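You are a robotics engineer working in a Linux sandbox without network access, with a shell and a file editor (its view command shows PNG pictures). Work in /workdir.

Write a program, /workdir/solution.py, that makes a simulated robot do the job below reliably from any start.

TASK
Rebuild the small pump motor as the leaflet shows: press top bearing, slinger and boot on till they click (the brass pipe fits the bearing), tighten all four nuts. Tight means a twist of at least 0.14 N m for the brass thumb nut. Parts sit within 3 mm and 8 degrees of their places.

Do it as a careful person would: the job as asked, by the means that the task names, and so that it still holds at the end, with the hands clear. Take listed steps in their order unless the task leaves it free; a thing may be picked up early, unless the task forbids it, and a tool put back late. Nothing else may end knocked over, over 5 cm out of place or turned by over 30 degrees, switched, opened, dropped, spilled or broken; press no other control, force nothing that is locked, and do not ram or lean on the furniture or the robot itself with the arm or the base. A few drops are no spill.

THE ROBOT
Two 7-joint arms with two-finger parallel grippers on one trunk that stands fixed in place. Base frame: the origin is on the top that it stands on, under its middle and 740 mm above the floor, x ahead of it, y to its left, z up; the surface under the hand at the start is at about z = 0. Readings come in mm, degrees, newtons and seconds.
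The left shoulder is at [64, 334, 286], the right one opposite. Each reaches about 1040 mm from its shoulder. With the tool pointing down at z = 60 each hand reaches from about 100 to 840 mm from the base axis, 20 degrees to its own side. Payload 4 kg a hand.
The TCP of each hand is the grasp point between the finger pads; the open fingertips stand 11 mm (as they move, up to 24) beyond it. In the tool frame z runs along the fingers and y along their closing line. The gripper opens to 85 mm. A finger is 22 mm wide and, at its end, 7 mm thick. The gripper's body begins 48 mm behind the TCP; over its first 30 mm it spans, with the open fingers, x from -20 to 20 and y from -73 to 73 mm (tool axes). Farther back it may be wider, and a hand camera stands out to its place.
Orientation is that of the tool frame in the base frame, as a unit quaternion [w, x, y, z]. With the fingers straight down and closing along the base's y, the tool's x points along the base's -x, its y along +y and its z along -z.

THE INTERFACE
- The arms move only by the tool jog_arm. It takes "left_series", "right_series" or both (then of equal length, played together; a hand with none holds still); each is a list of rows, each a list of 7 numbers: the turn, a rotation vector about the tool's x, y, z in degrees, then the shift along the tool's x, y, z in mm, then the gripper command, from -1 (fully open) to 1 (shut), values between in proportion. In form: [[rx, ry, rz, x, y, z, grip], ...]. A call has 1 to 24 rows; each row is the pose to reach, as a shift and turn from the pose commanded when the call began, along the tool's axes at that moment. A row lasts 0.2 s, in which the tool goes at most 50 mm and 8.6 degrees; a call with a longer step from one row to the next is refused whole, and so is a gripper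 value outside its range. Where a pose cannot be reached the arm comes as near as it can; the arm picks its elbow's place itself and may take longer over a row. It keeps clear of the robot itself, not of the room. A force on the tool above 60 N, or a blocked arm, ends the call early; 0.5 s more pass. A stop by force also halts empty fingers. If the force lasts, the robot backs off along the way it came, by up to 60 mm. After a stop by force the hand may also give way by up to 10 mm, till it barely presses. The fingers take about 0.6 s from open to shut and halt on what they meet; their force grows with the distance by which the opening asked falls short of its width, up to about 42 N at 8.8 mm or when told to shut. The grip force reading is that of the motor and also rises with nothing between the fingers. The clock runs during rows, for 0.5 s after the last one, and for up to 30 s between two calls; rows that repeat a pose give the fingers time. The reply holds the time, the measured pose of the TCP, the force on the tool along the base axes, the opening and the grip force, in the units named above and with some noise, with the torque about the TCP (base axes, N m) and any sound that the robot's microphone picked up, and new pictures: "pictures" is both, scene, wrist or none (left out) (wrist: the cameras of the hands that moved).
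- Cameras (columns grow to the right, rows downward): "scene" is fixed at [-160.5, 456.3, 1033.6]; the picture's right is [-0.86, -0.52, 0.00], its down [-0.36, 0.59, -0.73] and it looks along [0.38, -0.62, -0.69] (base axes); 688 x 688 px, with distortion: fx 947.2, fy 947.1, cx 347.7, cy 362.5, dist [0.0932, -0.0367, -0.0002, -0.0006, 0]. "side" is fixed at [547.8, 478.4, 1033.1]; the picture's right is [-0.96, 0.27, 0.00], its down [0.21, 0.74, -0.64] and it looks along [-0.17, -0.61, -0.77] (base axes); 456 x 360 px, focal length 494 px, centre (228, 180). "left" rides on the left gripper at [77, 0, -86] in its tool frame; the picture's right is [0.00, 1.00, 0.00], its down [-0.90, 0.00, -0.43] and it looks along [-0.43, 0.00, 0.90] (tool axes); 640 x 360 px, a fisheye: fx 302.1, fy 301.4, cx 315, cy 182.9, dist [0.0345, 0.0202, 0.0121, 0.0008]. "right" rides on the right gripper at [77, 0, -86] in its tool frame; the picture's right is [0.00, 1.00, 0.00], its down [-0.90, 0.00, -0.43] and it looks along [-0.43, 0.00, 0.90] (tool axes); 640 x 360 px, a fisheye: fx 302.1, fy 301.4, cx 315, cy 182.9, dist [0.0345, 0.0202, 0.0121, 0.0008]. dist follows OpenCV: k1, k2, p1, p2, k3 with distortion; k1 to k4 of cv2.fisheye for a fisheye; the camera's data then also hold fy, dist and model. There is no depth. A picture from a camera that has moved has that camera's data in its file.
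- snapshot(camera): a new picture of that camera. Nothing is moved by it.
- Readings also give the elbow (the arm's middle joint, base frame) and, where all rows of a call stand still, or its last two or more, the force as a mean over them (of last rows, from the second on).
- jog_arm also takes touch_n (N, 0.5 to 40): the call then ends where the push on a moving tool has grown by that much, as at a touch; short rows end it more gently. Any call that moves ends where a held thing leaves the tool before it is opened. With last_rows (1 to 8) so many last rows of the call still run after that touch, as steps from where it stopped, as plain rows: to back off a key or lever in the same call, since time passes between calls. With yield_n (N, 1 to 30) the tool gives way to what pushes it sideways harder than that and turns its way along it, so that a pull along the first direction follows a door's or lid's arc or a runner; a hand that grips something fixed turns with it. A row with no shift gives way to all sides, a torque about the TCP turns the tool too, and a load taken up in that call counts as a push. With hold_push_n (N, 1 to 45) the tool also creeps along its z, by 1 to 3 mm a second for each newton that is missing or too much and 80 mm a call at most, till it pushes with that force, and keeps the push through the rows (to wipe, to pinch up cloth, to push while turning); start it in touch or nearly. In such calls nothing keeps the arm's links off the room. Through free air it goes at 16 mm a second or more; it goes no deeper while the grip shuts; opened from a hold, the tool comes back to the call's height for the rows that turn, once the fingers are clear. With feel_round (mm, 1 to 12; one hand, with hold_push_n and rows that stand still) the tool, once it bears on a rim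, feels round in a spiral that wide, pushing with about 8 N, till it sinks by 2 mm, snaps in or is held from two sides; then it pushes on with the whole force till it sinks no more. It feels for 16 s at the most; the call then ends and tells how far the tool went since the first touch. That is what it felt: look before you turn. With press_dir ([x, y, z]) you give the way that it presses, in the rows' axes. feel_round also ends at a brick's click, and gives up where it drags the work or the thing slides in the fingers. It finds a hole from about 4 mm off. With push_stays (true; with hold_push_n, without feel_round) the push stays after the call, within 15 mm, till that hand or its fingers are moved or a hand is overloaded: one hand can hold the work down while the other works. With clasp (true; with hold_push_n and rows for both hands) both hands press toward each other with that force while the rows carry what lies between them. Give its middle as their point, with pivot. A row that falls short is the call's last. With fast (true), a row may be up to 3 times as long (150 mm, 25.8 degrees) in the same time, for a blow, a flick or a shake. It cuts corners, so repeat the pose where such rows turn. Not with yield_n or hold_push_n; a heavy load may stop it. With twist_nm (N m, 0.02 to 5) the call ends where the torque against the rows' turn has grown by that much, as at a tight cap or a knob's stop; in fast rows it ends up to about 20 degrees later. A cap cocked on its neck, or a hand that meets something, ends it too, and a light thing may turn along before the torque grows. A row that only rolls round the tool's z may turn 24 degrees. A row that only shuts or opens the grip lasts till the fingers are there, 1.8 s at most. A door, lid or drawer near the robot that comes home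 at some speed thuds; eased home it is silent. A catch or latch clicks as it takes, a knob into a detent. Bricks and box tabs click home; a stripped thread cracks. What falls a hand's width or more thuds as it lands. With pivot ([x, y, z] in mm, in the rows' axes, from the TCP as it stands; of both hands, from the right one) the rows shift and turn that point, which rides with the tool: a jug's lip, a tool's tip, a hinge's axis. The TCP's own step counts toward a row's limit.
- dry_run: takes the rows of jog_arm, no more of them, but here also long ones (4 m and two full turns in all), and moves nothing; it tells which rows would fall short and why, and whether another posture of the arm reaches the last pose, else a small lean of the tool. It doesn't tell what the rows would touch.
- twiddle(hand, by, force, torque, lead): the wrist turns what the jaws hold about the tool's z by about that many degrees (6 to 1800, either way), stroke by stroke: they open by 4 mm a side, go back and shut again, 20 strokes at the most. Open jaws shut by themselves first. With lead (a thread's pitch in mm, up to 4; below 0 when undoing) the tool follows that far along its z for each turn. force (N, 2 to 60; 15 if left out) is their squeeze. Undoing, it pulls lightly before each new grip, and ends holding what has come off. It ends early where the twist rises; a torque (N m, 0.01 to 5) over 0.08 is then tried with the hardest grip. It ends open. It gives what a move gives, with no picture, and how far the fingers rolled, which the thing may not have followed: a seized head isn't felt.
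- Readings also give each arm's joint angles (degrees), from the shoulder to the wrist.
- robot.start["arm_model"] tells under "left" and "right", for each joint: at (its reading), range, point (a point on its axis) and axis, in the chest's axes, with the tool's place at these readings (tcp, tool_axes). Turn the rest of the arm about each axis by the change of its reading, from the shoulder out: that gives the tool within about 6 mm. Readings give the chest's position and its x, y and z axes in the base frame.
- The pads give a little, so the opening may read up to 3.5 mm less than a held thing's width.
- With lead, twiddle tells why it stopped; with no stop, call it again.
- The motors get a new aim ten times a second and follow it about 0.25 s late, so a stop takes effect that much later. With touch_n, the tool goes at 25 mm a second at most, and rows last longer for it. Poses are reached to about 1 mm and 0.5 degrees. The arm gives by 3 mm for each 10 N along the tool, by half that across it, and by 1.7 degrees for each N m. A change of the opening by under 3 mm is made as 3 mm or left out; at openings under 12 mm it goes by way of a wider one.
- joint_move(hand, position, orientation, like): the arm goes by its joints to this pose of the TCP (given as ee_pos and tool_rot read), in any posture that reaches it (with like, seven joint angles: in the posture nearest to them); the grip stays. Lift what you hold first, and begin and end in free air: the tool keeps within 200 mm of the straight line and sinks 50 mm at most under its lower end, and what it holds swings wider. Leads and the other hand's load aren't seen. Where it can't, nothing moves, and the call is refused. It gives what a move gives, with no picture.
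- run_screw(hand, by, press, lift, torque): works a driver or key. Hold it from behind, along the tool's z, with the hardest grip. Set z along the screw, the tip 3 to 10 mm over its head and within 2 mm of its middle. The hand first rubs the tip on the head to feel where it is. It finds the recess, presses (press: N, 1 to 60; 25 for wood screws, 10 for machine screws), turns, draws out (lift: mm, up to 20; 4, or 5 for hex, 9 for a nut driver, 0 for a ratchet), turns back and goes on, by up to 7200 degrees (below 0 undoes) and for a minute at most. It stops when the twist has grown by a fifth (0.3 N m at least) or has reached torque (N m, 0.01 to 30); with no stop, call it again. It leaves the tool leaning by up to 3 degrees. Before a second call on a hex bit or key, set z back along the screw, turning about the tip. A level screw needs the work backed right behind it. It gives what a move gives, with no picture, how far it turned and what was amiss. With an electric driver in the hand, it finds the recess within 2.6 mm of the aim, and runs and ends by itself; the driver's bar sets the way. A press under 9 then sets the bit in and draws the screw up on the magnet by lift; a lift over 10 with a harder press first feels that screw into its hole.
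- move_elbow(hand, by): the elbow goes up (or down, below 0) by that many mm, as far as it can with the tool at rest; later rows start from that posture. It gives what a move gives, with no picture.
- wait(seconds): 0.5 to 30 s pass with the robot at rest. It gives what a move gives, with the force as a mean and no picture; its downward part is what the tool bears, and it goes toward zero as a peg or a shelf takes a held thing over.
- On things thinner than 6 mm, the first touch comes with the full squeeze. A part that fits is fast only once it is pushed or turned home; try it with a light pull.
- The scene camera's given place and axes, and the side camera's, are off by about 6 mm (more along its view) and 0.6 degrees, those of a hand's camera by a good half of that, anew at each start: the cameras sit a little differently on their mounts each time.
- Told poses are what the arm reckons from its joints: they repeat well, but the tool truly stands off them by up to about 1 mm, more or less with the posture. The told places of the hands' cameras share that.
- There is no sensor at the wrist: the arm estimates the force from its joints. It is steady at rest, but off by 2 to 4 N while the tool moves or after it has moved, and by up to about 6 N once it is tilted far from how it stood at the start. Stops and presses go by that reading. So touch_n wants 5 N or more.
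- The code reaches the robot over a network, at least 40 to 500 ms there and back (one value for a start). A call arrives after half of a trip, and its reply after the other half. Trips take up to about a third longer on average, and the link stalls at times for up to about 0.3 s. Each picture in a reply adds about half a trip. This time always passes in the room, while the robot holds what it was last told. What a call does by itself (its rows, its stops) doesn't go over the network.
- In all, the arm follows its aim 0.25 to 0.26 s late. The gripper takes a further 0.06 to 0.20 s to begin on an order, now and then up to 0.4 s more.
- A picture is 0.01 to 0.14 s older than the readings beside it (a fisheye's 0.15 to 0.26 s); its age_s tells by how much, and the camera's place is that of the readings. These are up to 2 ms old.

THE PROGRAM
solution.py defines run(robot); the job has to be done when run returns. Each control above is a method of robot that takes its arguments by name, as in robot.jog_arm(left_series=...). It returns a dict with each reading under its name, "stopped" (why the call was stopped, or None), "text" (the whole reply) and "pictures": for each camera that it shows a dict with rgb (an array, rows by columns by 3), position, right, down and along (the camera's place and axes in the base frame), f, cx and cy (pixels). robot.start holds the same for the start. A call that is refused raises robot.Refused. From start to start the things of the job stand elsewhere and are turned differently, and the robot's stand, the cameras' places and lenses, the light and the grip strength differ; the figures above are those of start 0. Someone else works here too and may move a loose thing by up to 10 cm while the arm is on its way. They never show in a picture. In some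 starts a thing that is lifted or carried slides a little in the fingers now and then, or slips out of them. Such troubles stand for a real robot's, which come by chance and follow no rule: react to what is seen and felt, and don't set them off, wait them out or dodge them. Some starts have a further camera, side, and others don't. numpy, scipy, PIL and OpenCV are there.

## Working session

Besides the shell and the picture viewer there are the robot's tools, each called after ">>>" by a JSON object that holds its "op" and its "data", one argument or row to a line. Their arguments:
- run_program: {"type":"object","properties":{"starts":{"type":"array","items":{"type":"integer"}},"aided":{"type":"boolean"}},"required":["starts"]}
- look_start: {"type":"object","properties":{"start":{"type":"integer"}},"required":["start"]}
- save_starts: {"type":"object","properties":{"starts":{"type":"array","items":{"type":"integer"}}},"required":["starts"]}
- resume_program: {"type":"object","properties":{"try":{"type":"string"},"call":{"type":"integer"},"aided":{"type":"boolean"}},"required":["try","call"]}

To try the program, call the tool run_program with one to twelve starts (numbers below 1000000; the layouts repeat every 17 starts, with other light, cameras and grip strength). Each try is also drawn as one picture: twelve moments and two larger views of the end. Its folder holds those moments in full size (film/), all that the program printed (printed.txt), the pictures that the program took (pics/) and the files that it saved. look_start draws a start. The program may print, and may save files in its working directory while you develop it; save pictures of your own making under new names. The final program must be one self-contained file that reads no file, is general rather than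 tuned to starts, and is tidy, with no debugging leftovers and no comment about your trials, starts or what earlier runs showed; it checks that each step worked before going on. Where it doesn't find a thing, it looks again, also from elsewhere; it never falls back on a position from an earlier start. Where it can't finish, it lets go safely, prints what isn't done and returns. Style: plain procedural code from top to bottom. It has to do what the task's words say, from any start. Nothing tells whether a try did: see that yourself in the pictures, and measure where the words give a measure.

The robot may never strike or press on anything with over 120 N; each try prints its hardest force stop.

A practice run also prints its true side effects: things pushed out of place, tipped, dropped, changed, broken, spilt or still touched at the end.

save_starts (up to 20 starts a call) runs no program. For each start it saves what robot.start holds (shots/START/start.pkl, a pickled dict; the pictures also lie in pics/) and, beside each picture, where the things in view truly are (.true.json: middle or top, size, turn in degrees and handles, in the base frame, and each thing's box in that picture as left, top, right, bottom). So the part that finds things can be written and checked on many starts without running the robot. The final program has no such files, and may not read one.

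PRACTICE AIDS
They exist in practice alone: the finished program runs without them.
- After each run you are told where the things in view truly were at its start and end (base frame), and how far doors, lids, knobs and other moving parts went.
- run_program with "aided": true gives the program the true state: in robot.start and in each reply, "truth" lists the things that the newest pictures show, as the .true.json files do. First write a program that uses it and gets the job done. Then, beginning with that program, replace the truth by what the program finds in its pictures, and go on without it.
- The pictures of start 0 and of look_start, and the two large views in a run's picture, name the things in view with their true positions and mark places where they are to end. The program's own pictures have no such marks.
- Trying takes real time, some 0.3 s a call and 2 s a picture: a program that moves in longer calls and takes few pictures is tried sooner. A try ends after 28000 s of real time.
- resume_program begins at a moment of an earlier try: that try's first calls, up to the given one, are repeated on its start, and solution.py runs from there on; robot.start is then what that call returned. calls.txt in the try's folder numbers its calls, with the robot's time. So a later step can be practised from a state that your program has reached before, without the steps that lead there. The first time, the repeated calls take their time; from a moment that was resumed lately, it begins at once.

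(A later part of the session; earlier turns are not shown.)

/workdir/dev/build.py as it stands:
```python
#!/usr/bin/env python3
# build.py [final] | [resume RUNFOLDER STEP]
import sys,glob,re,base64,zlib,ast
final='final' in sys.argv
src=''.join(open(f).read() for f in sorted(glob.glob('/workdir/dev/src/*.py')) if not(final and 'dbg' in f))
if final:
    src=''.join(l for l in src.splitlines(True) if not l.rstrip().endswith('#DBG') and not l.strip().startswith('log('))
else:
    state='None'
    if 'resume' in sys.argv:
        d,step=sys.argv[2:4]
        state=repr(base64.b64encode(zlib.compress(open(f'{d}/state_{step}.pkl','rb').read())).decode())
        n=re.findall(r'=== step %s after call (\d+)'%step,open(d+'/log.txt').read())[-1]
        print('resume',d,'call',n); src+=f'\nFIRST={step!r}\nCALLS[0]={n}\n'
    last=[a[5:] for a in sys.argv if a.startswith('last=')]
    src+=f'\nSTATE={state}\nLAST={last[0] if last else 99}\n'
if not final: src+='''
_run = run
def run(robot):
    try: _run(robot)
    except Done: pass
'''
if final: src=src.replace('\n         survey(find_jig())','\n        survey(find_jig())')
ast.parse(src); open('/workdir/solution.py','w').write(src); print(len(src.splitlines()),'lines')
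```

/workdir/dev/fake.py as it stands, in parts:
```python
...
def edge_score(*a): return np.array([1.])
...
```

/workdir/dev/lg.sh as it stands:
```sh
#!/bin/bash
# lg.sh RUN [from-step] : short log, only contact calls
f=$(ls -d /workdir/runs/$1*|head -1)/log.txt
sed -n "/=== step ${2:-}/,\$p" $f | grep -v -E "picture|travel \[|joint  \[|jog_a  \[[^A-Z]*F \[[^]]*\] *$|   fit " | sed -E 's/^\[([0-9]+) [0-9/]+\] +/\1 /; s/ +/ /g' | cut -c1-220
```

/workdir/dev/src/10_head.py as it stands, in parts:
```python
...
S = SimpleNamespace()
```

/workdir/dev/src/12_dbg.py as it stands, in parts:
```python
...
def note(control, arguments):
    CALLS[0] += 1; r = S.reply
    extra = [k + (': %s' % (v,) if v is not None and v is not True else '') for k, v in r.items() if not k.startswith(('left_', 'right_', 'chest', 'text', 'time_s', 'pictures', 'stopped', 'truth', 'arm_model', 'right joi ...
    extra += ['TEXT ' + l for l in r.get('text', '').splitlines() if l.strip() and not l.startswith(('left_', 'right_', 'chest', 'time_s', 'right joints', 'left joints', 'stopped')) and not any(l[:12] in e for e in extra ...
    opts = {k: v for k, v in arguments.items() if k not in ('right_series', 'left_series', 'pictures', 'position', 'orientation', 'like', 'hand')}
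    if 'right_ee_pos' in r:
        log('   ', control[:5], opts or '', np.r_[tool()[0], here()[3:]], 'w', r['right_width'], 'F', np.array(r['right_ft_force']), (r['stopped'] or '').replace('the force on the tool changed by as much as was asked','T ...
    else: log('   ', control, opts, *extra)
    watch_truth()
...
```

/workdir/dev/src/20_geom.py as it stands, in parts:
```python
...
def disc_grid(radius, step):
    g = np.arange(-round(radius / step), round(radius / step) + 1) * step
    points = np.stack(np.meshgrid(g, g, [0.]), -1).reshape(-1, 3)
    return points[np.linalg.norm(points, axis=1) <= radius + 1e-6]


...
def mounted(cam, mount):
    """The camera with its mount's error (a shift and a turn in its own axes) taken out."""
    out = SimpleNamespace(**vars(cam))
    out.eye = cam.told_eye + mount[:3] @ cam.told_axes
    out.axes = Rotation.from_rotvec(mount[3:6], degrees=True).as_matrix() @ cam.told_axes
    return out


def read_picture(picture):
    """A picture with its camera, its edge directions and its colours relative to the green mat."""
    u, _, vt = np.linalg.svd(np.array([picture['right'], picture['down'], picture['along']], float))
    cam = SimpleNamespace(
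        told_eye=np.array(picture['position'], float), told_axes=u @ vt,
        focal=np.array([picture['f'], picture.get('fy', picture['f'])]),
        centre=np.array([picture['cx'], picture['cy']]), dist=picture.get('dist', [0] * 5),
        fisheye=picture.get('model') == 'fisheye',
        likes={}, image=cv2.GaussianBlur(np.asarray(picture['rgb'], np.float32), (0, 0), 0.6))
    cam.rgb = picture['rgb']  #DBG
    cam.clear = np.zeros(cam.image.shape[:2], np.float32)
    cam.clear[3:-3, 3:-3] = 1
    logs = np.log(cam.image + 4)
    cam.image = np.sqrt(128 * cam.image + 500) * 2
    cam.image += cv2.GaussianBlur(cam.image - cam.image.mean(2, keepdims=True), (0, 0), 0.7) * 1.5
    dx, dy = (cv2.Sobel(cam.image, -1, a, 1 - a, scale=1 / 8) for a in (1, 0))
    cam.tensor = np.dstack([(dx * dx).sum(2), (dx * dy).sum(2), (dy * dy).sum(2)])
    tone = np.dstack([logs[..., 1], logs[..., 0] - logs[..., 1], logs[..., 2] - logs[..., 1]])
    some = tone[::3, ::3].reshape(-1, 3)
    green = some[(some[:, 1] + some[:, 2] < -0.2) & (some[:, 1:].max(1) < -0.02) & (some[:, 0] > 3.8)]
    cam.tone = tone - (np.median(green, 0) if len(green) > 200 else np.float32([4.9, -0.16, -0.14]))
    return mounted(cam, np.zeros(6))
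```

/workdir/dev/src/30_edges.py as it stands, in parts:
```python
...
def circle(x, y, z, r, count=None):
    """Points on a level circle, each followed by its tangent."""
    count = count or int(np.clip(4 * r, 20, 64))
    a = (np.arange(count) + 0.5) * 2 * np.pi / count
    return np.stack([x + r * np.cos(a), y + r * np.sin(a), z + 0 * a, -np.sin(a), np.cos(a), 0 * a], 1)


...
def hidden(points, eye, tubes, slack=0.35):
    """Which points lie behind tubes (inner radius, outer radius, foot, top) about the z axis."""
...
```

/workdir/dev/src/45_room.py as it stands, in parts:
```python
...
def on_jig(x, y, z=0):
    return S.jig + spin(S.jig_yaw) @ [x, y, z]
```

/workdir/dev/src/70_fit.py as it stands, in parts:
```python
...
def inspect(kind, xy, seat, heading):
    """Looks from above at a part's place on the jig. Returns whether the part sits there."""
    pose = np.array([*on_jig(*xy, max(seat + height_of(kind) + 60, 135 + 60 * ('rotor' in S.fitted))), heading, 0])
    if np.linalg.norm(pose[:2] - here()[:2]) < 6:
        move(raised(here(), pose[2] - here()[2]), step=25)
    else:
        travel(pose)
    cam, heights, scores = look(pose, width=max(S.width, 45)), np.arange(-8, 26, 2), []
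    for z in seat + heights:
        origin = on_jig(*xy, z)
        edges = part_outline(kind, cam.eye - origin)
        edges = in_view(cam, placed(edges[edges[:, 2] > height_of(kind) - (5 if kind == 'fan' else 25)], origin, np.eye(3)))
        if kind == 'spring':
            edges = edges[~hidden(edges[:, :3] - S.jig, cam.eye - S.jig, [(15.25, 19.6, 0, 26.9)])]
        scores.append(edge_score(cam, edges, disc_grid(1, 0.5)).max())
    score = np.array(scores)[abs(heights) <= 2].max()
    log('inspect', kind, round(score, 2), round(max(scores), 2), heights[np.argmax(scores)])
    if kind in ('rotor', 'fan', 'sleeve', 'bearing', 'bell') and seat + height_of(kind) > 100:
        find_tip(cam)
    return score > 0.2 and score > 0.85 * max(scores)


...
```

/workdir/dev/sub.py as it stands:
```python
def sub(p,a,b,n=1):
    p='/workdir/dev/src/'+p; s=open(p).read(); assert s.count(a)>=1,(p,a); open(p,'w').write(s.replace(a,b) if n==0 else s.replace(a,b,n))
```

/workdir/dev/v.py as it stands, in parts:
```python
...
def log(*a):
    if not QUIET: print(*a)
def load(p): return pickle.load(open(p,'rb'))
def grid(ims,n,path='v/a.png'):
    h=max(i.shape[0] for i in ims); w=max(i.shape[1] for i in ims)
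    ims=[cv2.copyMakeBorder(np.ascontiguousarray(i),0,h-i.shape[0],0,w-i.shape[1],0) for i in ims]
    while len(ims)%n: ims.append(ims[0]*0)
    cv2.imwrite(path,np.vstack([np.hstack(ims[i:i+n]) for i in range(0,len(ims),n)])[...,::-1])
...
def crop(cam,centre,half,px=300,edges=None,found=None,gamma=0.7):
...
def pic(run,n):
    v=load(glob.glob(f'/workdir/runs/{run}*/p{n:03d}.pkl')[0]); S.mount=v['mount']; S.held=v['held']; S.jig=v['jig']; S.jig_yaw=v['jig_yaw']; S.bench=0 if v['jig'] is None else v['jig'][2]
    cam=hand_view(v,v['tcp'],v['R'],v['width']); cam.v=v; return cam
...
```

```bash
cd /workdir; grep -h "inspect" runs/024_start*/log.txt | awk '{print $4,$5,$6,$7}' | sort | awk '{a[$1]=a[$1]" "$2"/"$3"@"$4} END{for(k in a) print k,a[k]}'; grep -h "pinpoint" runs/024_start*/log.txt | sed -E 's/.*pinpoint ([a-z]+) \[.*\] ([0-9.]+) .*/\1 \2/' | sort | awk '{a[$1]=a[$1]" "$2} END{for(k in a) print k,a[k]}'; grep -B3 -A1 "inspect spring" runs/024_start2/log.txt | cut -c1-150; grep -A12 "=== step 24" runs/024_start4/log.txt | cut -c1-200;  grep -h -E "found|calibration" runs/024_start4/log.txt | cut -c1-300
```

```text
rotor  0.66/0.66@0 0.7/0.7@0 0.71/0.71@0 0.76/0.76@0 0.77/0.77@0
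spacer  0.45/0.45@0 0.47/0.47@-2 0.48/0.48@-2 0.48/0.48@0 0.48/0.48@0 0.49/0.49@-2 0.51/0.51@-2 0.51/0.51@0 0.52/0.52@-2 0.53/0.53@-2 0.53/0.53@0 0.54/0.54@0 0.55/0.55@-2 0.55/0.55@0 0.56/0.56@0 0.56/0.57@-4
bell  0.4/0.4@0 0.41/0.41@-2 0.41/0.41@0 0.46/0.46@-2
fan  0.44/0.44@-2 0.44/0.44@0 0.44/0.44@2 0.46/0.46@0 0.52/0.52@2
nut  0.53/0.53@0 0.6/0.6@-2 0.64/0.64@0 0.67/0.67@0 0.67/0.67@0 0.67/0.67@2 0.68/0.68@-2 0.7/0.7@0 0.7/0.7@0 0.71/0.71@0 0.71/0.71@0 0.72/0.72@-2 0.72/0.72@-2 0.72/0.72@0 0.72/0.72@0 0.73/0.73@-2 0.73/0.73@0 0.73/0.73@0 0.74/0.74@-2 0.74/0.74@0 0.74/0.74@0 0.74/0.74@0 0.74/0.74@0 0.75/0.75@-2 0.75/0.75@-2 0.75/0.75@0 0.75/0.75@0 0.75/0.75@0 0.75/0.75@0 0.75/0.75@0 0.76/0.76@-2 0.76/0.76@0 0.77/0.77@-2 0.77/0.77@-2 0.77/0.77@0 0.77/0.77@0 0.78/0.78@0 0.78/0.78@0 0.79/0.79@-2 0.8/0.8@0 0.81/0.81@-2 0.82/0.82@-2 0.84/0.84@-2 0.85/0.85@-2
capacitor  0.67/0.68@4 0.71/0.71@4 0.72/0.72@2 0.75/0.75@0
slinger  0.41/0.41@0 0.43/0.43@2 0.43/0.43@2 0.46/0.46@0
stator  0.49/0.49@2 0.5/0.5@0 0.52/0.52@2 0.53/0.53@0 0.56/0.56@0
bearing  0.59/0.59@0 0.61/0.61@-2 0.64/0.64@0 0.65/0.65@0 0.82/0.82@-4 0.84/0.84@-2 0.84/0.84@-2 0.84/0.84@-2 0.85/0.85@-2
spring  0.37/0.46@16 0.46/0.48@8 0.48/0.48@8 0.5/0.53@10 0.54/0.54@-2 0.54/0.55@16
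boot  0.75/0.75@0 0.76/0.76@0 0.76/0.76@2
sleeve  0.46/0.46@-2 0.46/0.46@-4 0.46/0.46@0 0.47/0.47@0 0.5/0.5@0
rotor  0.41 0.42 0.43 0.44 0.44 0.45 0.45 0.46 0.47 0.49 0.49 0.5
spacer  0.26 0.36 0.45 0.49 0.49 0.53 0.54 0.55 0.56 0.56 0.57 0.59 0.6 0.61 0.61 0.63 0.63 0.64 0.66 0.69 0.7
bell  0.27 0.3 0.32 0.33 0.4
pipe  0.34 0.51 0.55 0.59
fan  0.37 0.39 0.39 0.4 0.46 0.48
nut  0.29 0.38 0.4 0.4 0.43 0.43 0.45 0.55 0.56 0.57 0.58 0.6 0.61 0.62 0.64 0.65 0.67 0.71 0.72
capacitor  0.22 0.32 0.37 0.41 0.42 0.46 0.48
slinger  0.46 0.47 0.49 0.5 0.51
stator  0.23 0.25 0.25 0.25 0.26 0.26 0.26 0.28 0.31 0.36 0.38 0.43 0.43
bearing  0.14 0.14 0.15 0.22 0.22 0.33 0.36 0.37 0.39 0.42 0.45 0.51 0.57 0.57 0.59 0.59 0.6 0.62 0.65 0.66 0.67 0.73
spring  0.51 0.61 0.65 0.67 0.69 0.69 0.69 0.72
boot  0.08 0.08 0.08 0.08 0.09 0.44 0.46 0.47 0.53 0.6 0.63
sleeve  0.4 0.42 0.46 0.49 0.53 0.53 0.54 0.66 0.69
[39 93/127]     jog_a  [ 377.9 -232.   136.1    0.    -0. ] w 39.6 F [-0.2 -0.7  0.9] 
[40 94/130]     jog_a  [ 377.6 -232.   135.4    0.    -0. ] w 45.6 F [-0.7 -0.5  0.3] 
[40 94/130]     picture 15 1
[40 94/130] inspect spring 0.37 0.46 16
[40 94/130] TROUBLE the spring does not sit in its place
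[540 1699/3253] === step 24 after call 540 fit the boot
[540 1699/3254] take boot [ 373.8 -315.5   30.   270.    25. ] 42.6
[540 1699/3254] travel [ 373.8 -335.7   73.3  270.    25. ] [[381.0, -151.0, 195.0], [374.0, -336.0, 245.0]]
[541 1707/3266]     joint  [ 374.3 -336.1  245.1  -90.    25. ] w 45.1 F [0.4 3.9 0.9] 
[542 1709/3268]     jog_a  [ 373.2 -336.1   73.3  -90.    25. ] w 42.4 F [0.  3.9 0.1] 
[543 1710/3272]     jog_a  [ 373.5 -336.    73.9  -90.    25. ] w 42.4 F [0.  4.6 0. ] 
[543 1710/3272]     picture 119 24
[543 1710/3272] pinpoint boot [-0.7  3.5] 0.09 (0.63, 0.14, 1)
[543 1710/3272] TROUBLE the boot is no longer where it was
[544 1711/3274]     jog_a  [ 373.5 -336.    73.8  -90.    25. ] w 50.4 F [ 0.1  4.6 -0.1] 
[545 1717/3283]     jog_a {'touch_n': 15} [ 373.9 -336.   200.6  -90.    25. ] w 50.4 F [-2.8  4.8 -2.1] 
[545 1717/3283] travel [ 440.4 -201.2  300.     0.     0. ] [[374.0, -336.0, 200.0], [440.0, -201.0, 300.0]]
[546 1720/3288]     joint  [ 440.3 -201.2  300.1    0.    -0. ] w 50.4 F [ 0.5  1.8 -1.1] 
[9 30/32] calibration [   3.5    0.3    4.1    0.1   -0.4   -0.1  380.4 -231.2    0.    -0.2] 0.77
[23 58/79] found 20 of 20 [('fan', [267.0, -698.0], 0.45), ('bell', [438.0, -641.0], 0.34), ('stator', [154.0, -574.0], 0.34), ('nut', [230.0, -256.0], 0.63), ('spring', [290.0, -193.0], 0.58), ('pipe', [272.0, -328.0], 0.56), ('nut', [422.0, -346.0], 0.55), ('spacer', [527.0, -170.0], 0.55), ('bear
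[559 1747/3342] found 2 of 2 [('pipe', [274.0, -328.0], 0.5), ('boot', [375.0, -312.0], 0.29)]
[579 1796/3426] found 2 of 2 [('pipe', [274.0, -328.0], 0.48), ('boot', [375.0, -312.0], 0.28)]
[599 1844/3505] found 2 of 2 [('pipe', [274.0, -327.0], 0.5), ('boot', [375.0, -312.0], 0.28)]
[619 1891/3583] found 2 of 2 [('pipe', [274.0, -328.0], 0.48), ('boot', [375.0, -312.0], 0.29)]
```

```bash
cd /workdir; cat > /tmp/t.py <<'E'
exec(open('dev/v.py').read())
ims=[pic('024_start4',119).rgb,pic('024_start2',15).rgb,pic('024_start0',113).rgb,pic('024_start0',116).rgb]
grid(ims,2)
E
python3 /tmp/t.py
```

```text
(no output)
```

View /workdir/v/a.png

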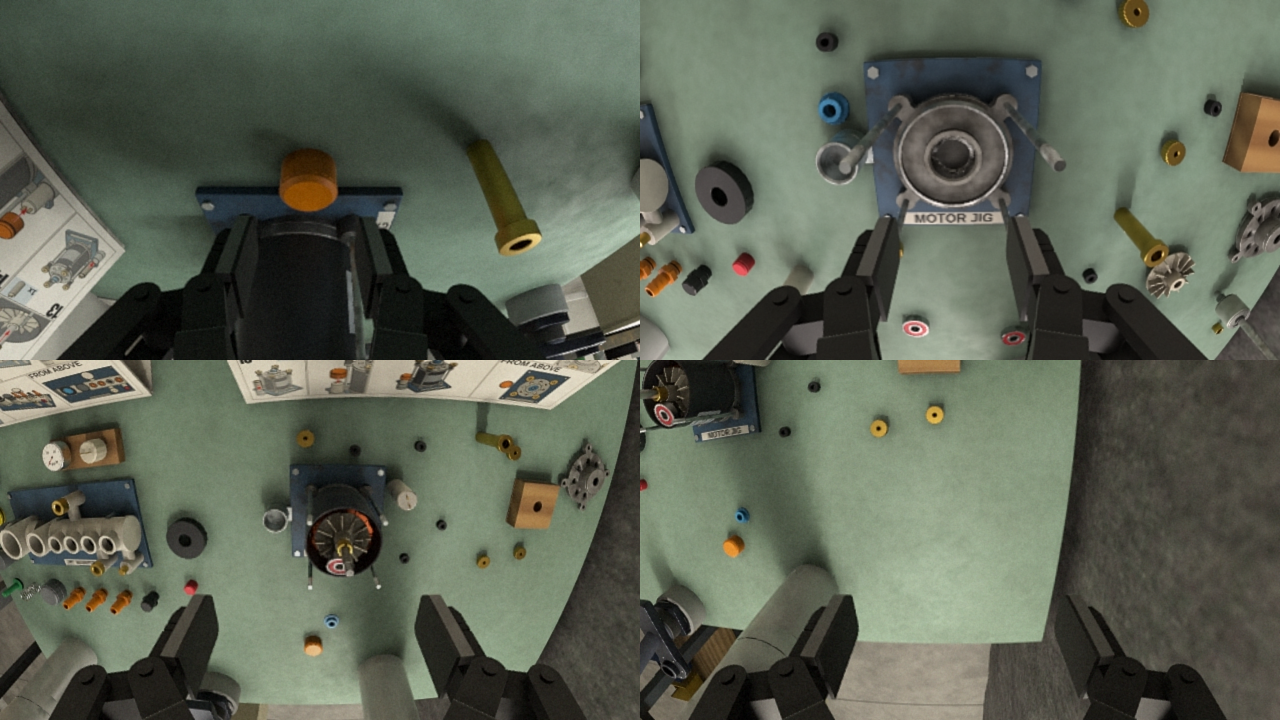

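```bash
cd /workdir; for s in 1 3 4 5; do echo "-- $s"; grep -E "TRUTH" runs/024_start$s/log.txt | sed -E 's/^\[([0-9]+) [0-9/]+\] +TRUTH/\1/; s/ +/ /g; s/\.0//g; s/small |brass |stud //g; s/yaw -?[0-9]+ //' | tr '\n' ';'; echo; done; ls runs/024_start1 | grep -v pkl; du -sh runs/024_start1; grep -E "=== step" runs/024_start1/log.txt | awk '{printf "%s:%s ", $5,$2}'
```

```text
-- 1
39 wave spring [170, -77, 4] tilt 0 [0, 8];55 wave spring [380, -232, 18] tilt 0 [14, 22];81 ball bearing [485, -452, 5] tilt 0 [0, 9];98 ball bearing [380, -232, 27] tilt 0 [22, 31];117 stator [155, -62, 40] tilt 0 [0, 80];131 stator [379, -233, 62] tilt 0 [22, 102];147 rotor [380, -232, 91] tilt 0 [22, 160];162 cooling fan [380, -232, 90] tilt 0 [76, 104];181 shaft sleeve [424, -406, 6] tilt 0 [0, 12];197 shaft sleeve [380, -232, 110] tilt 0 [104, 116];213 ball bearing [380, -232, 122] tilt 0 [117, 126];266 end bell [485, -77, 16] tilt 0 [0, 32];280 end bell [380, -232, 114] tilt 0 [98, 130];298 spacer [289, -91, 5] tilt 0 [0, 10];314 spacer [415, -197, 115] tilt 0 [110, 120];333 spacer [440, -92, 5] tilt 0 [0, 10];349 spacer [415, -267, 115] tilt 0 [110, 120];367 spacer [345, -268, 115] tilt 0 [110, 120];385 spacer [245, -123, 5] tilt 0 [0, 10];401 spacer [345, -196, 115] tilt 0 [110, 120];434 thumb nut [415, -268, 129] tilt 0 [123, 136];453 thumb nut [259, -123, 7] tilt 0 [0, 13];470 thumb nut [345, -267, 129] tilt 0 [123, 136];488 thumb nut [345, -197, 130] tilt 0 [123, 136];503 thumb nut [345, -267, 126] tilt 0 [120, 133];510 thumb nut [415, -268, 126] tilt 0 [120, 133];517 thumb nut [345, -197, 126] tilt 0 [120, 133];575 capacitor [260, -121, 32] tilt 0 [0, 63];590 capacitor [380, -151, 44] tilt 0 [12, 75];
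-- 3
38 wave spring [379, 68, 18] tilt 0 [14, 22];63 ball bearing [380, 68, 27] tilt 0 [22, 31];83 stator [229, -31, 40] tilt 0 [0, 80];97 stator [380, 68, 62] tilt 0 [22, 102];113 rotor [380, 68, 91] tilt 0 [22, 160];128 cooling fan [380, 68, 90] tilt 0 [76, 104];146 shaft sleeve [381, 68, 110] tilt 0 [104, 116];163 ball bearing [171, -61, 5] tilt 0 [0, 9];178 ball bearing [381, 68, 122] tilt 0 [117, 126];251 end bell [380, 68, 114] tilt 0 [98, 130];269 spacer [415, 103, 115] tilt 0 [110, 120];286 spacer [416, 33, 115] tilt 0 [110, 120];305 spacer [345, 32, 115] tilt 0 [110, 120];323 spacer [345, 104, 115] tilt 0 [110, 120];349 thumb nut [415, 103, 129] tilt 0 [123, 136];385 thumb nut [345, 33, 129] tilt 0 [123, 136];403 thumb nut [471, -108, 7] tilt 0 [0, 13];420 thumb nut [345, 103, 129] tilt 0 [123, 136];428 thumb nut [415, 103, 126] tilt 0 [120, 133];435 thumb nut [345, 33, 126] tilt 0 [120, 133];449 thumb nut [345, 103, 126] tilt 0 [120, 133];508 capacitor [380, 149, 44] tilt 0 [12, 75];
-- 4
38 wave spring [380, -232, 18] tilt 0 [14, 22];55 rotor [337, -407, 69] tilt 0 [0, 138];70 ball bearing [172, -75, 5] tilt 0 [0, 9];93 ball bearing [486, -452, 5] tilt 0 [0, 9];110 ball bearing [380, -232, 27] tilt 0 [22, 31];128 stator [380, -232, 62] tilt 0 [22, 102];144 rotor [380, -232, 91] tilt 0 [22, 160];159 cooling fan [291, -481, 14] tilt 0 [0, 28];173 cooling fan [380, -232, 90] tilt 0 [76, 104];192 shaft sleeve [336, -391, 6] tilt 0 [0, 12];208 shaft sleeve [380, -232, 110] tilt 0 [104, 116];224 ball bearing [380, -232, 122] tilt 0 [117, 126];276 end bell [381, -232, 114] tilt 0 [98, 130];294 spacer [416, -197, 115] tilt 0 [110, 120];312 spacer [416, -267, 115] tilt 0 [110, 120];331 spacer [345, -267, 115] tilt 0 [110, 120];349 spacer [345, -196, 115] tilt 0 [110, 120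];384 thumb nut [415, -267, 129] tilt 0 [123, 136];402 thumb nut [230, -107, 7] tilt 0 [0, 13];417 thumb nut [345, -267, 129] tilt 0 [123, 136];435 thumb nut [345, -197, 129] tilt 0 [123, 136];450 thumb nut [345, -267, 126] tilt 0 [120, 133];457 thumb nut [415, -267, 126] tilt 0 [120, 133];464 thumb nut [345, -197, 126] tilt 0 [120, 133];523 capacitor [336, -407, 32] tilt 0 [0, 63];538 capacitor [381, -152, 44] tilt 0 [12, 75];
-- 5
39 wave spring [455, -92, 4] tilt 0 [0, 8];53 wave spring [380, -233, 18] tilt 0 [14, 22];78 ball bearing [306, -467, 5] tilt 0 [0, 9];96 ball bearing [125, -61, 5] tilt 0 [0, 9];111 ball bearing [380, -232, 27] tilt 0 [22, 31];132 stator [470, -62, 40] tilt 0 [0, 80];146 stator [381, -232, 62] tilt 0 [22, 102];161 rotor [381, -232, 91] tilt 0 [22, 160];176 cooling fan [381, -232, 90] tilt 0 [76, 104];194 shaft sleeve [381, -232, 110] tilt 0 [104, 116];210 ball bearing [381, -232, 122] tilt 0 [117, 126];264 end bell [380, -232, 114] tilt 0 [98, 130];282 spacer [486, -107, 5] tilt 0 [0, 10];297 spacer [416, -196, 115] tilt 0 [110, 120];316 spacer [275, -136, 5] tilt 0 [0, 10];333 spacer [416, -267, 115] tilt 0 [110, 120];350 spacer [345, -267, 115] tilt 0 [110, 120];368 spacer [345, -196, 115] tilt 0 [110, 120];385 thumb nut [415, -197, 130] tilt 0 [123, 136];422 thumb nut [345, -267, 130] tilt 0 [123, 136];440 thumb nut [345, -197, 130] tilt 0 [123, 136];448 thumb nut [415, -197, 126] tilt 0 [120, 133];455 thumb nut [345, -267, 126] tilt 0 [120, 133];469 thumb nut [345, -197, 126] tilt 0 [120, 133];543 capacitor [260, -121, 32] tilt 0 [0, 63];559 capacitor [380, -152, 44] tilt 0 [12, 75];
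calls.txt
film
film.png
log.txt
pics
printed.txt
solution.py
157M	runs/024_start1
0:60/77] 1:60/83] 2:125/167] 3:208/293] 4:281/393] 5:319/447] 6:351/504] 7:420/612] 8:447/660] 9:474/693] 10:490/725] 11:511/752] 12:579/860] 13:634/940] 14:705/1039] 15:735/1087] 16:794/1176] 17:946/1354] 18:1083/1568] 19:1263/1880] 20:1404/2140] 21:1777/3224] 22:1814/3375] 23:1814/3375] 24:1870/3480] 25:1928/3594] 
```

```bash
cd /workdir; dev/lg.sh 024_start1 16 | grep -v -E "held truly|gauge|pinpoint|take |set aside|touch_n" | cut -c1-250 | head -90
```

```text
403 === step 16 after call 403 run on nut 1
416 foot [-0.0, 0.3, 125.0] seat 124.8
417 twidd {'by': 1500, 'lead': 0.8, 'torque': 0.2} [ 415.1 -197. 150.8 155.3 0.2] w 32.9 F [ 1. -1. -1.8] fingers rolled: 880.0 strokes: 6
418 twidd {'by': 620.0, 'lead': 0.8, 'torque': 0.2} [ 415.6 -196.8 150.1 -104.6 0.3] w 32.4 F [ 2.3 -1.3 -1.2] fingers rolled: 620.0 strokes: 5
420 inspect nut 0.75 0.75 0
420 === step 17 after call 420 run on nut 2
433 foot [0.4, -0.4, 124.4] seat 124.8
434 twidd {'by': 1500, 'lead': 0.8, 'torque': 0.2} [ 414.9 -267.5 151. 134.3 0.3] w 32.4 F [ 1.9 -0.6 -0.8] fingers rolled: 990.0 strokes: 6
434 TRUTH brass thumb nut [415.0, -268.0, 129.0] yaw -76.0 tilt 0 [123.0, 136.0]
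435 twidd {'by': 510.0, 'lead': 0.8, 'torque': 0.2} [ 415.1 -267.3 149.6 164. 0.2] w 32.4 F [ 1.2 -0.6 -1. ] fingers rolled: 510.0 strokes: 4
437 inspect nut 0.76 0.76 0
437 === step 18 after call 437 run on nut 3
453 TRUTH brass thumb nut [259.0, -123.0, 7.0] yaw -148.0 tilt 0 [0.0, 13.0]
469 foot [0.4, -0.0, 124.9] seat 124.8
470 twidd {'by': 1500, 'lead': 0.8, 'torque': 0.2} [ 344.8 -267.6 151.3 -155.3 -0. ] w 32.9 F [ 0.5 -0.9 -2.6] fingers rolled: 830.0 strokes: 6
470 TRUTH brass thumb nut [345.0, -267.0, 129.0] yaw 58.0 tilt 0 [123.0, 136.0]
471 twidd {'by': 670.0, 'lead': 0.8, 'torque': 0.2} [ 344.4 -267.5 150.4 -105.5 0.1] w 32.9 F [ 1. -0.1 -0.9] fingers rolled: 670.0 strokes: 5
473 inspect nut 0.75 0.75 -2
473 === step 19 after call 473 run on nut 4
487 foot [0.1, -0.1, 126.7] seat 124.8
488 twidd {'by': 1500, 'lead': 0.8, 'torque': 0.2} [ 344.3 -196.8 151.7 145.3 0.5] w 32.9 F [ 2.3 0. -2.6] fingers rolled: 980.0 strokes: 6
488 TRUTH brass thumb nut [345.0, -197.0, 130.0] yaw 92.0 tilt 0 [123.0, 136.0]
489 twidd {'by': 520.0, 'lead': 0.8, 'torque': 0.2} [ 343.8 -196.5 149.9 165.6 0.5] w 32.9 F [ 1.5 0.9 -1.2] fingers rolled: 520.0 strokes: 4
491 inspect nut 0.74 0.74 0
491 === step 20 after call 491 tighten the nuts
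496 twidd {'by': 1800, 'lead': 0.8, 'torque': 0.2} [ 415.6 -197.1 148. -50.1 0.6] w 32.4 F [ 1.6 0.3 -1.5] the twist at the wrist rose to the torque asked for fingers rolled: 713.0 strokes: 7
498 inspect nut 0.8 0.8 0
503 twidd {'by': 1800, 'lead': 0.8, 'torque': 0.2} [ 344.9 -267.4 148. -135.2 -0.4] w 32.4 F [ 2.8 1.1 -1.9] the twist at the wrist rose to the torque asked for fingers rolled: 627.0 strokes: 6
503 TRUTH brass thumb nut [345.0, -267.0, 126.0] yaw 167.0 tilt 0 [120.0, 133.0]
505 inspect nut 0.73 0.73 0
510 twidd {'by': 1800, 'lead': 0.8, 'torque': 0.2} [ 415.5 -267.1 147.8 -69.6 0.6] w 33.6 F [ 2.3 -0.9 -2.6] the twist at the wrist rose to the torque asked for fingers rolled: 683.0 strokes: 6
510 TRUTH brass thumb nut [415.0, -268.0, 126.0] yaw 170.0 tilt 0 [120.0, 133.0]
512 inspect nut 0.77 0.77 -2
517 twidd {'by': 1800, 'lead': 0.8, 'torque': 0.2} [ 344.9 -197. 148.1 -118.2 0.1] w 32.4 F [ 1.8 0.6 -1.2] the twist at the wrist rose to the torque asked for fingers rolled: 916.0 strokes: 7
517 TRUTH brass thumb nut [345.0, -197.0, 126.0] yaw 76.0 tilt 0 [120.0, 133.0]
519 inspect nut 0.72 0.72 0
524 twidd {'by': 1800, 'lead': 0.8, 'torque': 0.2} [ 415.3 -196.5 149.5 -49.8 -0. ] w 32.4 F [ 1.9 2.1 -2.4] the twist at the wrist rose to the torque asked for fingers rolled: 2.0 strokes: 2
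526 inspect nut 0.79 0.79 -2
531 twidd {'by': 1800, 'lead': 0.8, 'torque': 0.2} [ 344.3 -266.6 148.8 -64. 0. ] w 32.9 F [ 1.5 0.4 -0.7] the twist at the wrist rose to the torque asked for fingers rolled: 17.0 strokes: 2
533 inspect nut 0.77 0.77 0
538 twidd {'by': 1800, 'lead': 0.8, 'torque': 0.2} [ 415.5 -267.5 149.2 40.9 0.1] w 32.9 F [ 1.5 0.1 -1. ] the twist at the wrist rose to the torque asked for fingers rolled: 1.0 strokes: 2
540 inspect nut 0.78 0.78 0
540 === step 21 after call 540 fit the slinger
554 foot [0.9, 0.0, 132.0] seat 131.5
557 jog_a [ 379.4 -232.2 158.3 0. -0. ] w 17.9 F [ 1.4 1.2 20.3] heard: snap
561 inspect slinger 0.43 0.43 2
561 === step 22 after call 561 press the slinger on
561 === step 23 after call 561 fit the capacitor
575 TRUTH small capacitor [260.0, -121.0, 32.0] yaw 2.0 tilt 0 [0.0, 63.0]
589 foot [0.1, -0.2, 12.2] seat 12
590 TRUTH small capacitor [380.0, -151.0, 44.0] yaw 87.0 tilt 0 [12.0, 75.0]
592 inspect capacitor 0.67 0.68 4
592 === step 24 after call 592 fit the boot
623 foot [0.1, -0.2, 60.7] seat 62.7
626 inspect boot 0.76 0.76 0
626 === step 25 after call 626 press the boot on
629 touch 82.97 expected 83.5
632 jog_a [ 380.2 -151.4 105.6 90. -0. ] w 0.0 F [ 0.8 -2. 20.9] heard: snap
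```

```bash
cd /workdir; cat > /tmp/t.py <<'E'
exec(open('dev/v.py').read())
for d in sorted(glob.glob('runs/02[234]_start*')):
    s=int(d.split('start')[1]); st=load(d+'/state_0.pkl'); out=[]
    T=json.load(open(f'/workdir/shots/{s%17}/pics/000_scene.true.json'))['things']
    for t in T:
        ds=[np.linalg.norm(p.xy-t['centre'][:2]) for p in st['loose'] if p.kind in t['name']]
        if ds and min(ds)>7: out.append((t['name'],t['centre'],round(min(ds))))
    print(d,out)
E
python3 /tmp/t.py; python3 -c "
import pickle;s=pickle.load(open('/workdir/shots/0/start.pkl','rb'));print([k for k in s])"; grep -m3 -B2 -A25 "grip_force" runs/024_start0/calls.txt | head -20
```

```text
runs/022_start102 []
runs/022_start103 []
runs/022_start104 []
runs/022_start105 []
runs/022_start106 []
runs/022_start107 []
runs/022_start108 []
runs/022_start109 []
runs/022_start110 []
runs/023_start112 []
runs/023_start113 []
runs/023_start118 []
runs/024_start0 []
runs/024_start1 []
runs/024_start2 []
runs/024_start3 []
runs/024_start4 []
runs/024_start5 []
['stopped', 'text', 'time_s', 'left_ee_pos', 'left_tool_rot', 'left_ft_force', 'left_ft_torque', 'left_width', 'left_grip_force', 'left_joint angles', 'left_elbow', 'right_ee_pos', 'right_tool_rot', 'right_ft_force', 'right_ft_torque', 'right_width', 'right_grip_force', 'right_joint angles', 'right_elbow', 'chest position', 'chest axes', 'pictures', 'arm_model']
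```

```bash
cd /workdir; cat > /tmp/t.py <<'E'
exec(open('dev/v.py').read())
c=pic('024_start4',119); print(c.tone[190:200,300:315].mean((0,1)),c.tone[160:170,300:315].mean((0,1)),c.tone[150:170,340:350].mean((0,1)),c.tone[130:140,300:320].mean((0,1)))
# spring in bore vs empty bore
ims=[]
for s in range(6):
    L=open(f'runs/024_start{s}/log.txt').read().splitlines()
    i=[k for k,l in enumerate(L) if 'inspect spring' in l][0]; n=int(L[i-1].split()[3]); c=pic(f'024_start{s}',n)
    ims.append(crop(c,on_jig(0,0,20),24,220))
for s in range(6):
    c=pic(f'024_start{s}',4); ims.append(crop(c,load(f'runs/024_start{s}/state_0.pkl')['jig']+[0,0,20],24,220))
grid(ims,6)
E
python3 /tmp/t.py
```

```text
[-0.17  0.74 -2.27] [-0.97  0.67 -1.32] [-0.31  0.03 -0.01] [-0.33  0.02 -0.03]
```

View /workdir/v/a.png

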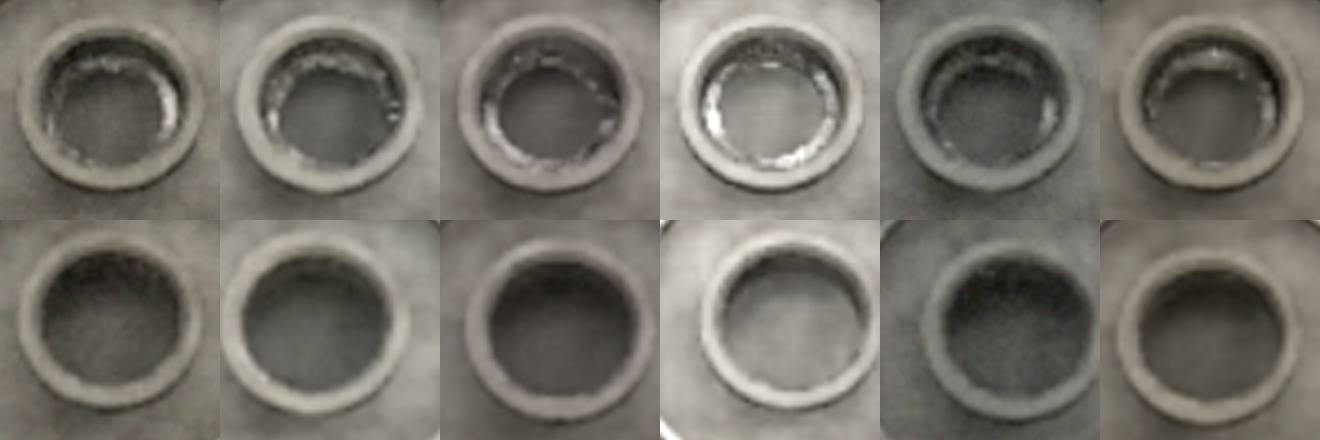

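```bash
cd /workdir; cat > /tmp/t.py <<'E'
exec(open('dev/v.py').read())
def scan(c,J):
    out=[]
    for z in np.arange(10,36,2):
        e=circle(J[0],J[1],z,11.8)
        e=e[~hidden(e[:,:3]-J,c.eye-J,[(15.25,19.6,0,26.9)])]
        out.append(edge_score(c,e,disc_grid(1,0.5)).max())
    return np.array(out)
for s in range(6):
    L=open(f'runs/024_start{s}/log.txt').read().splitlines(); st=load(f'runs/024_start{s}/state_0.pkl')
    i=[k for k,l in enumerate(L) if 'inspect spring' in l][0]; n=int(L[i-1].split()[3]); c=pic(f'024_start{s}',n)
    print(scan(c,st['jig'])); c=mounted(pic(f'024_start{s}',4),st['mount']); print('   empty',scan(c,st['jig']))
E
python3 /tmp/t.py
```

```text
[0.31 0.44 0.5  0.52 0.51 0.49 0.45 0.44 0.43 0.39 0.35 0.39 0.39]
   empty [0.38 0.39 0.41 0.38 0.35 0.29 0.2  0.08 0.05 0.11 0.19 0.25 0.29]
[0.32 0.39 0.5  0.54 0.53 0.41 0.32 0.36 0.36 0.34 0.32 0.37 0.38]
   empty [0.38 0.42 0.43 0.39 0.34 0.25 0.1  0.1  0.1  0.16 0.24 0.27 0.29]
[0.37 0.34 0.35 0.39 0.4  0.39 0.39 0.37 0.34 0.29 0.26 0.3  0.33]
   empty [0.39 0.41 0.4  0.37 0.32 0.25 0.14 0.08 0.09 0.12 0.19 0.24 0.28]
[0.32 0.3  0.38 0.42 0.46 0.48 0.46 0.44 0.39 0.41 0.39 0.42 0.44]
   empty [0.34 0.35 0.35 0.28 0.18 0.2  0.22 0.21 0.22 0.2  0.27 0.31 0.33]
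[0.32 0.31 0.4  0.42 0.44 0.43 0.33 0.34 0.32 0.31 0.3  0.34 0.36]
   empty [0.35 0.39 0.38 0.34 0.27 0.17 0.05 0.01 0.03 0.05 0.14 0.21 0.26]
[0.31 0.44 0.46 0.46 0.44 0.41 0.37 0.34 0.36 0.36 0.35 0.35 0.37]
   empty [0.35 0.39 0.38 0.35 0.3  0.25 0.17 0.08 0.12 0.16 0.22 0.25 0.28]
```

```bash
cd /workdir; python3 - <<'E'
exec(open('/workdir/dev/sub.py').read())
sub('20_geom.py',"    cam.tone = tone - (np.median(green, 0) if len(green) > 200 else np.float32([4.9, -0.16, -0.14]))\n",
"    mat = np.median(green, 0) if len(green) > 200 else np.float32([4.9, -0.16, -0.14])\n    cam.tone = np.clip(tone - mat, np.float32([-9, -9, -1.1]), np.float32([9, 1.4, 9]))\n")
sub('70_fit.py',"""        if kind == 'spring':
            edges = edges[~hidden(edges[:, :3] - S.jig, cam.eye - S.jig, [(15.25, 19.6, 0, 26.9)])]
""","")
sub('70_fit.py',"""    for z in seat + heights:
        origin""","""    if kind == 'spring':
        return edge_score(cam, circle(*on_jig(0, 0, 23), 11.8), disc_grid(1, 0.5)).max() > 0.25
    for z in seat + heights:
        origin""")
sub('12_dbg.py',"'w', r['right_width'],","'w', r['right_width'], 'g%.0f' % r['right_grip_force'],")
E
python3 dev/build.py last=16
```

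```text
1536 lines
```

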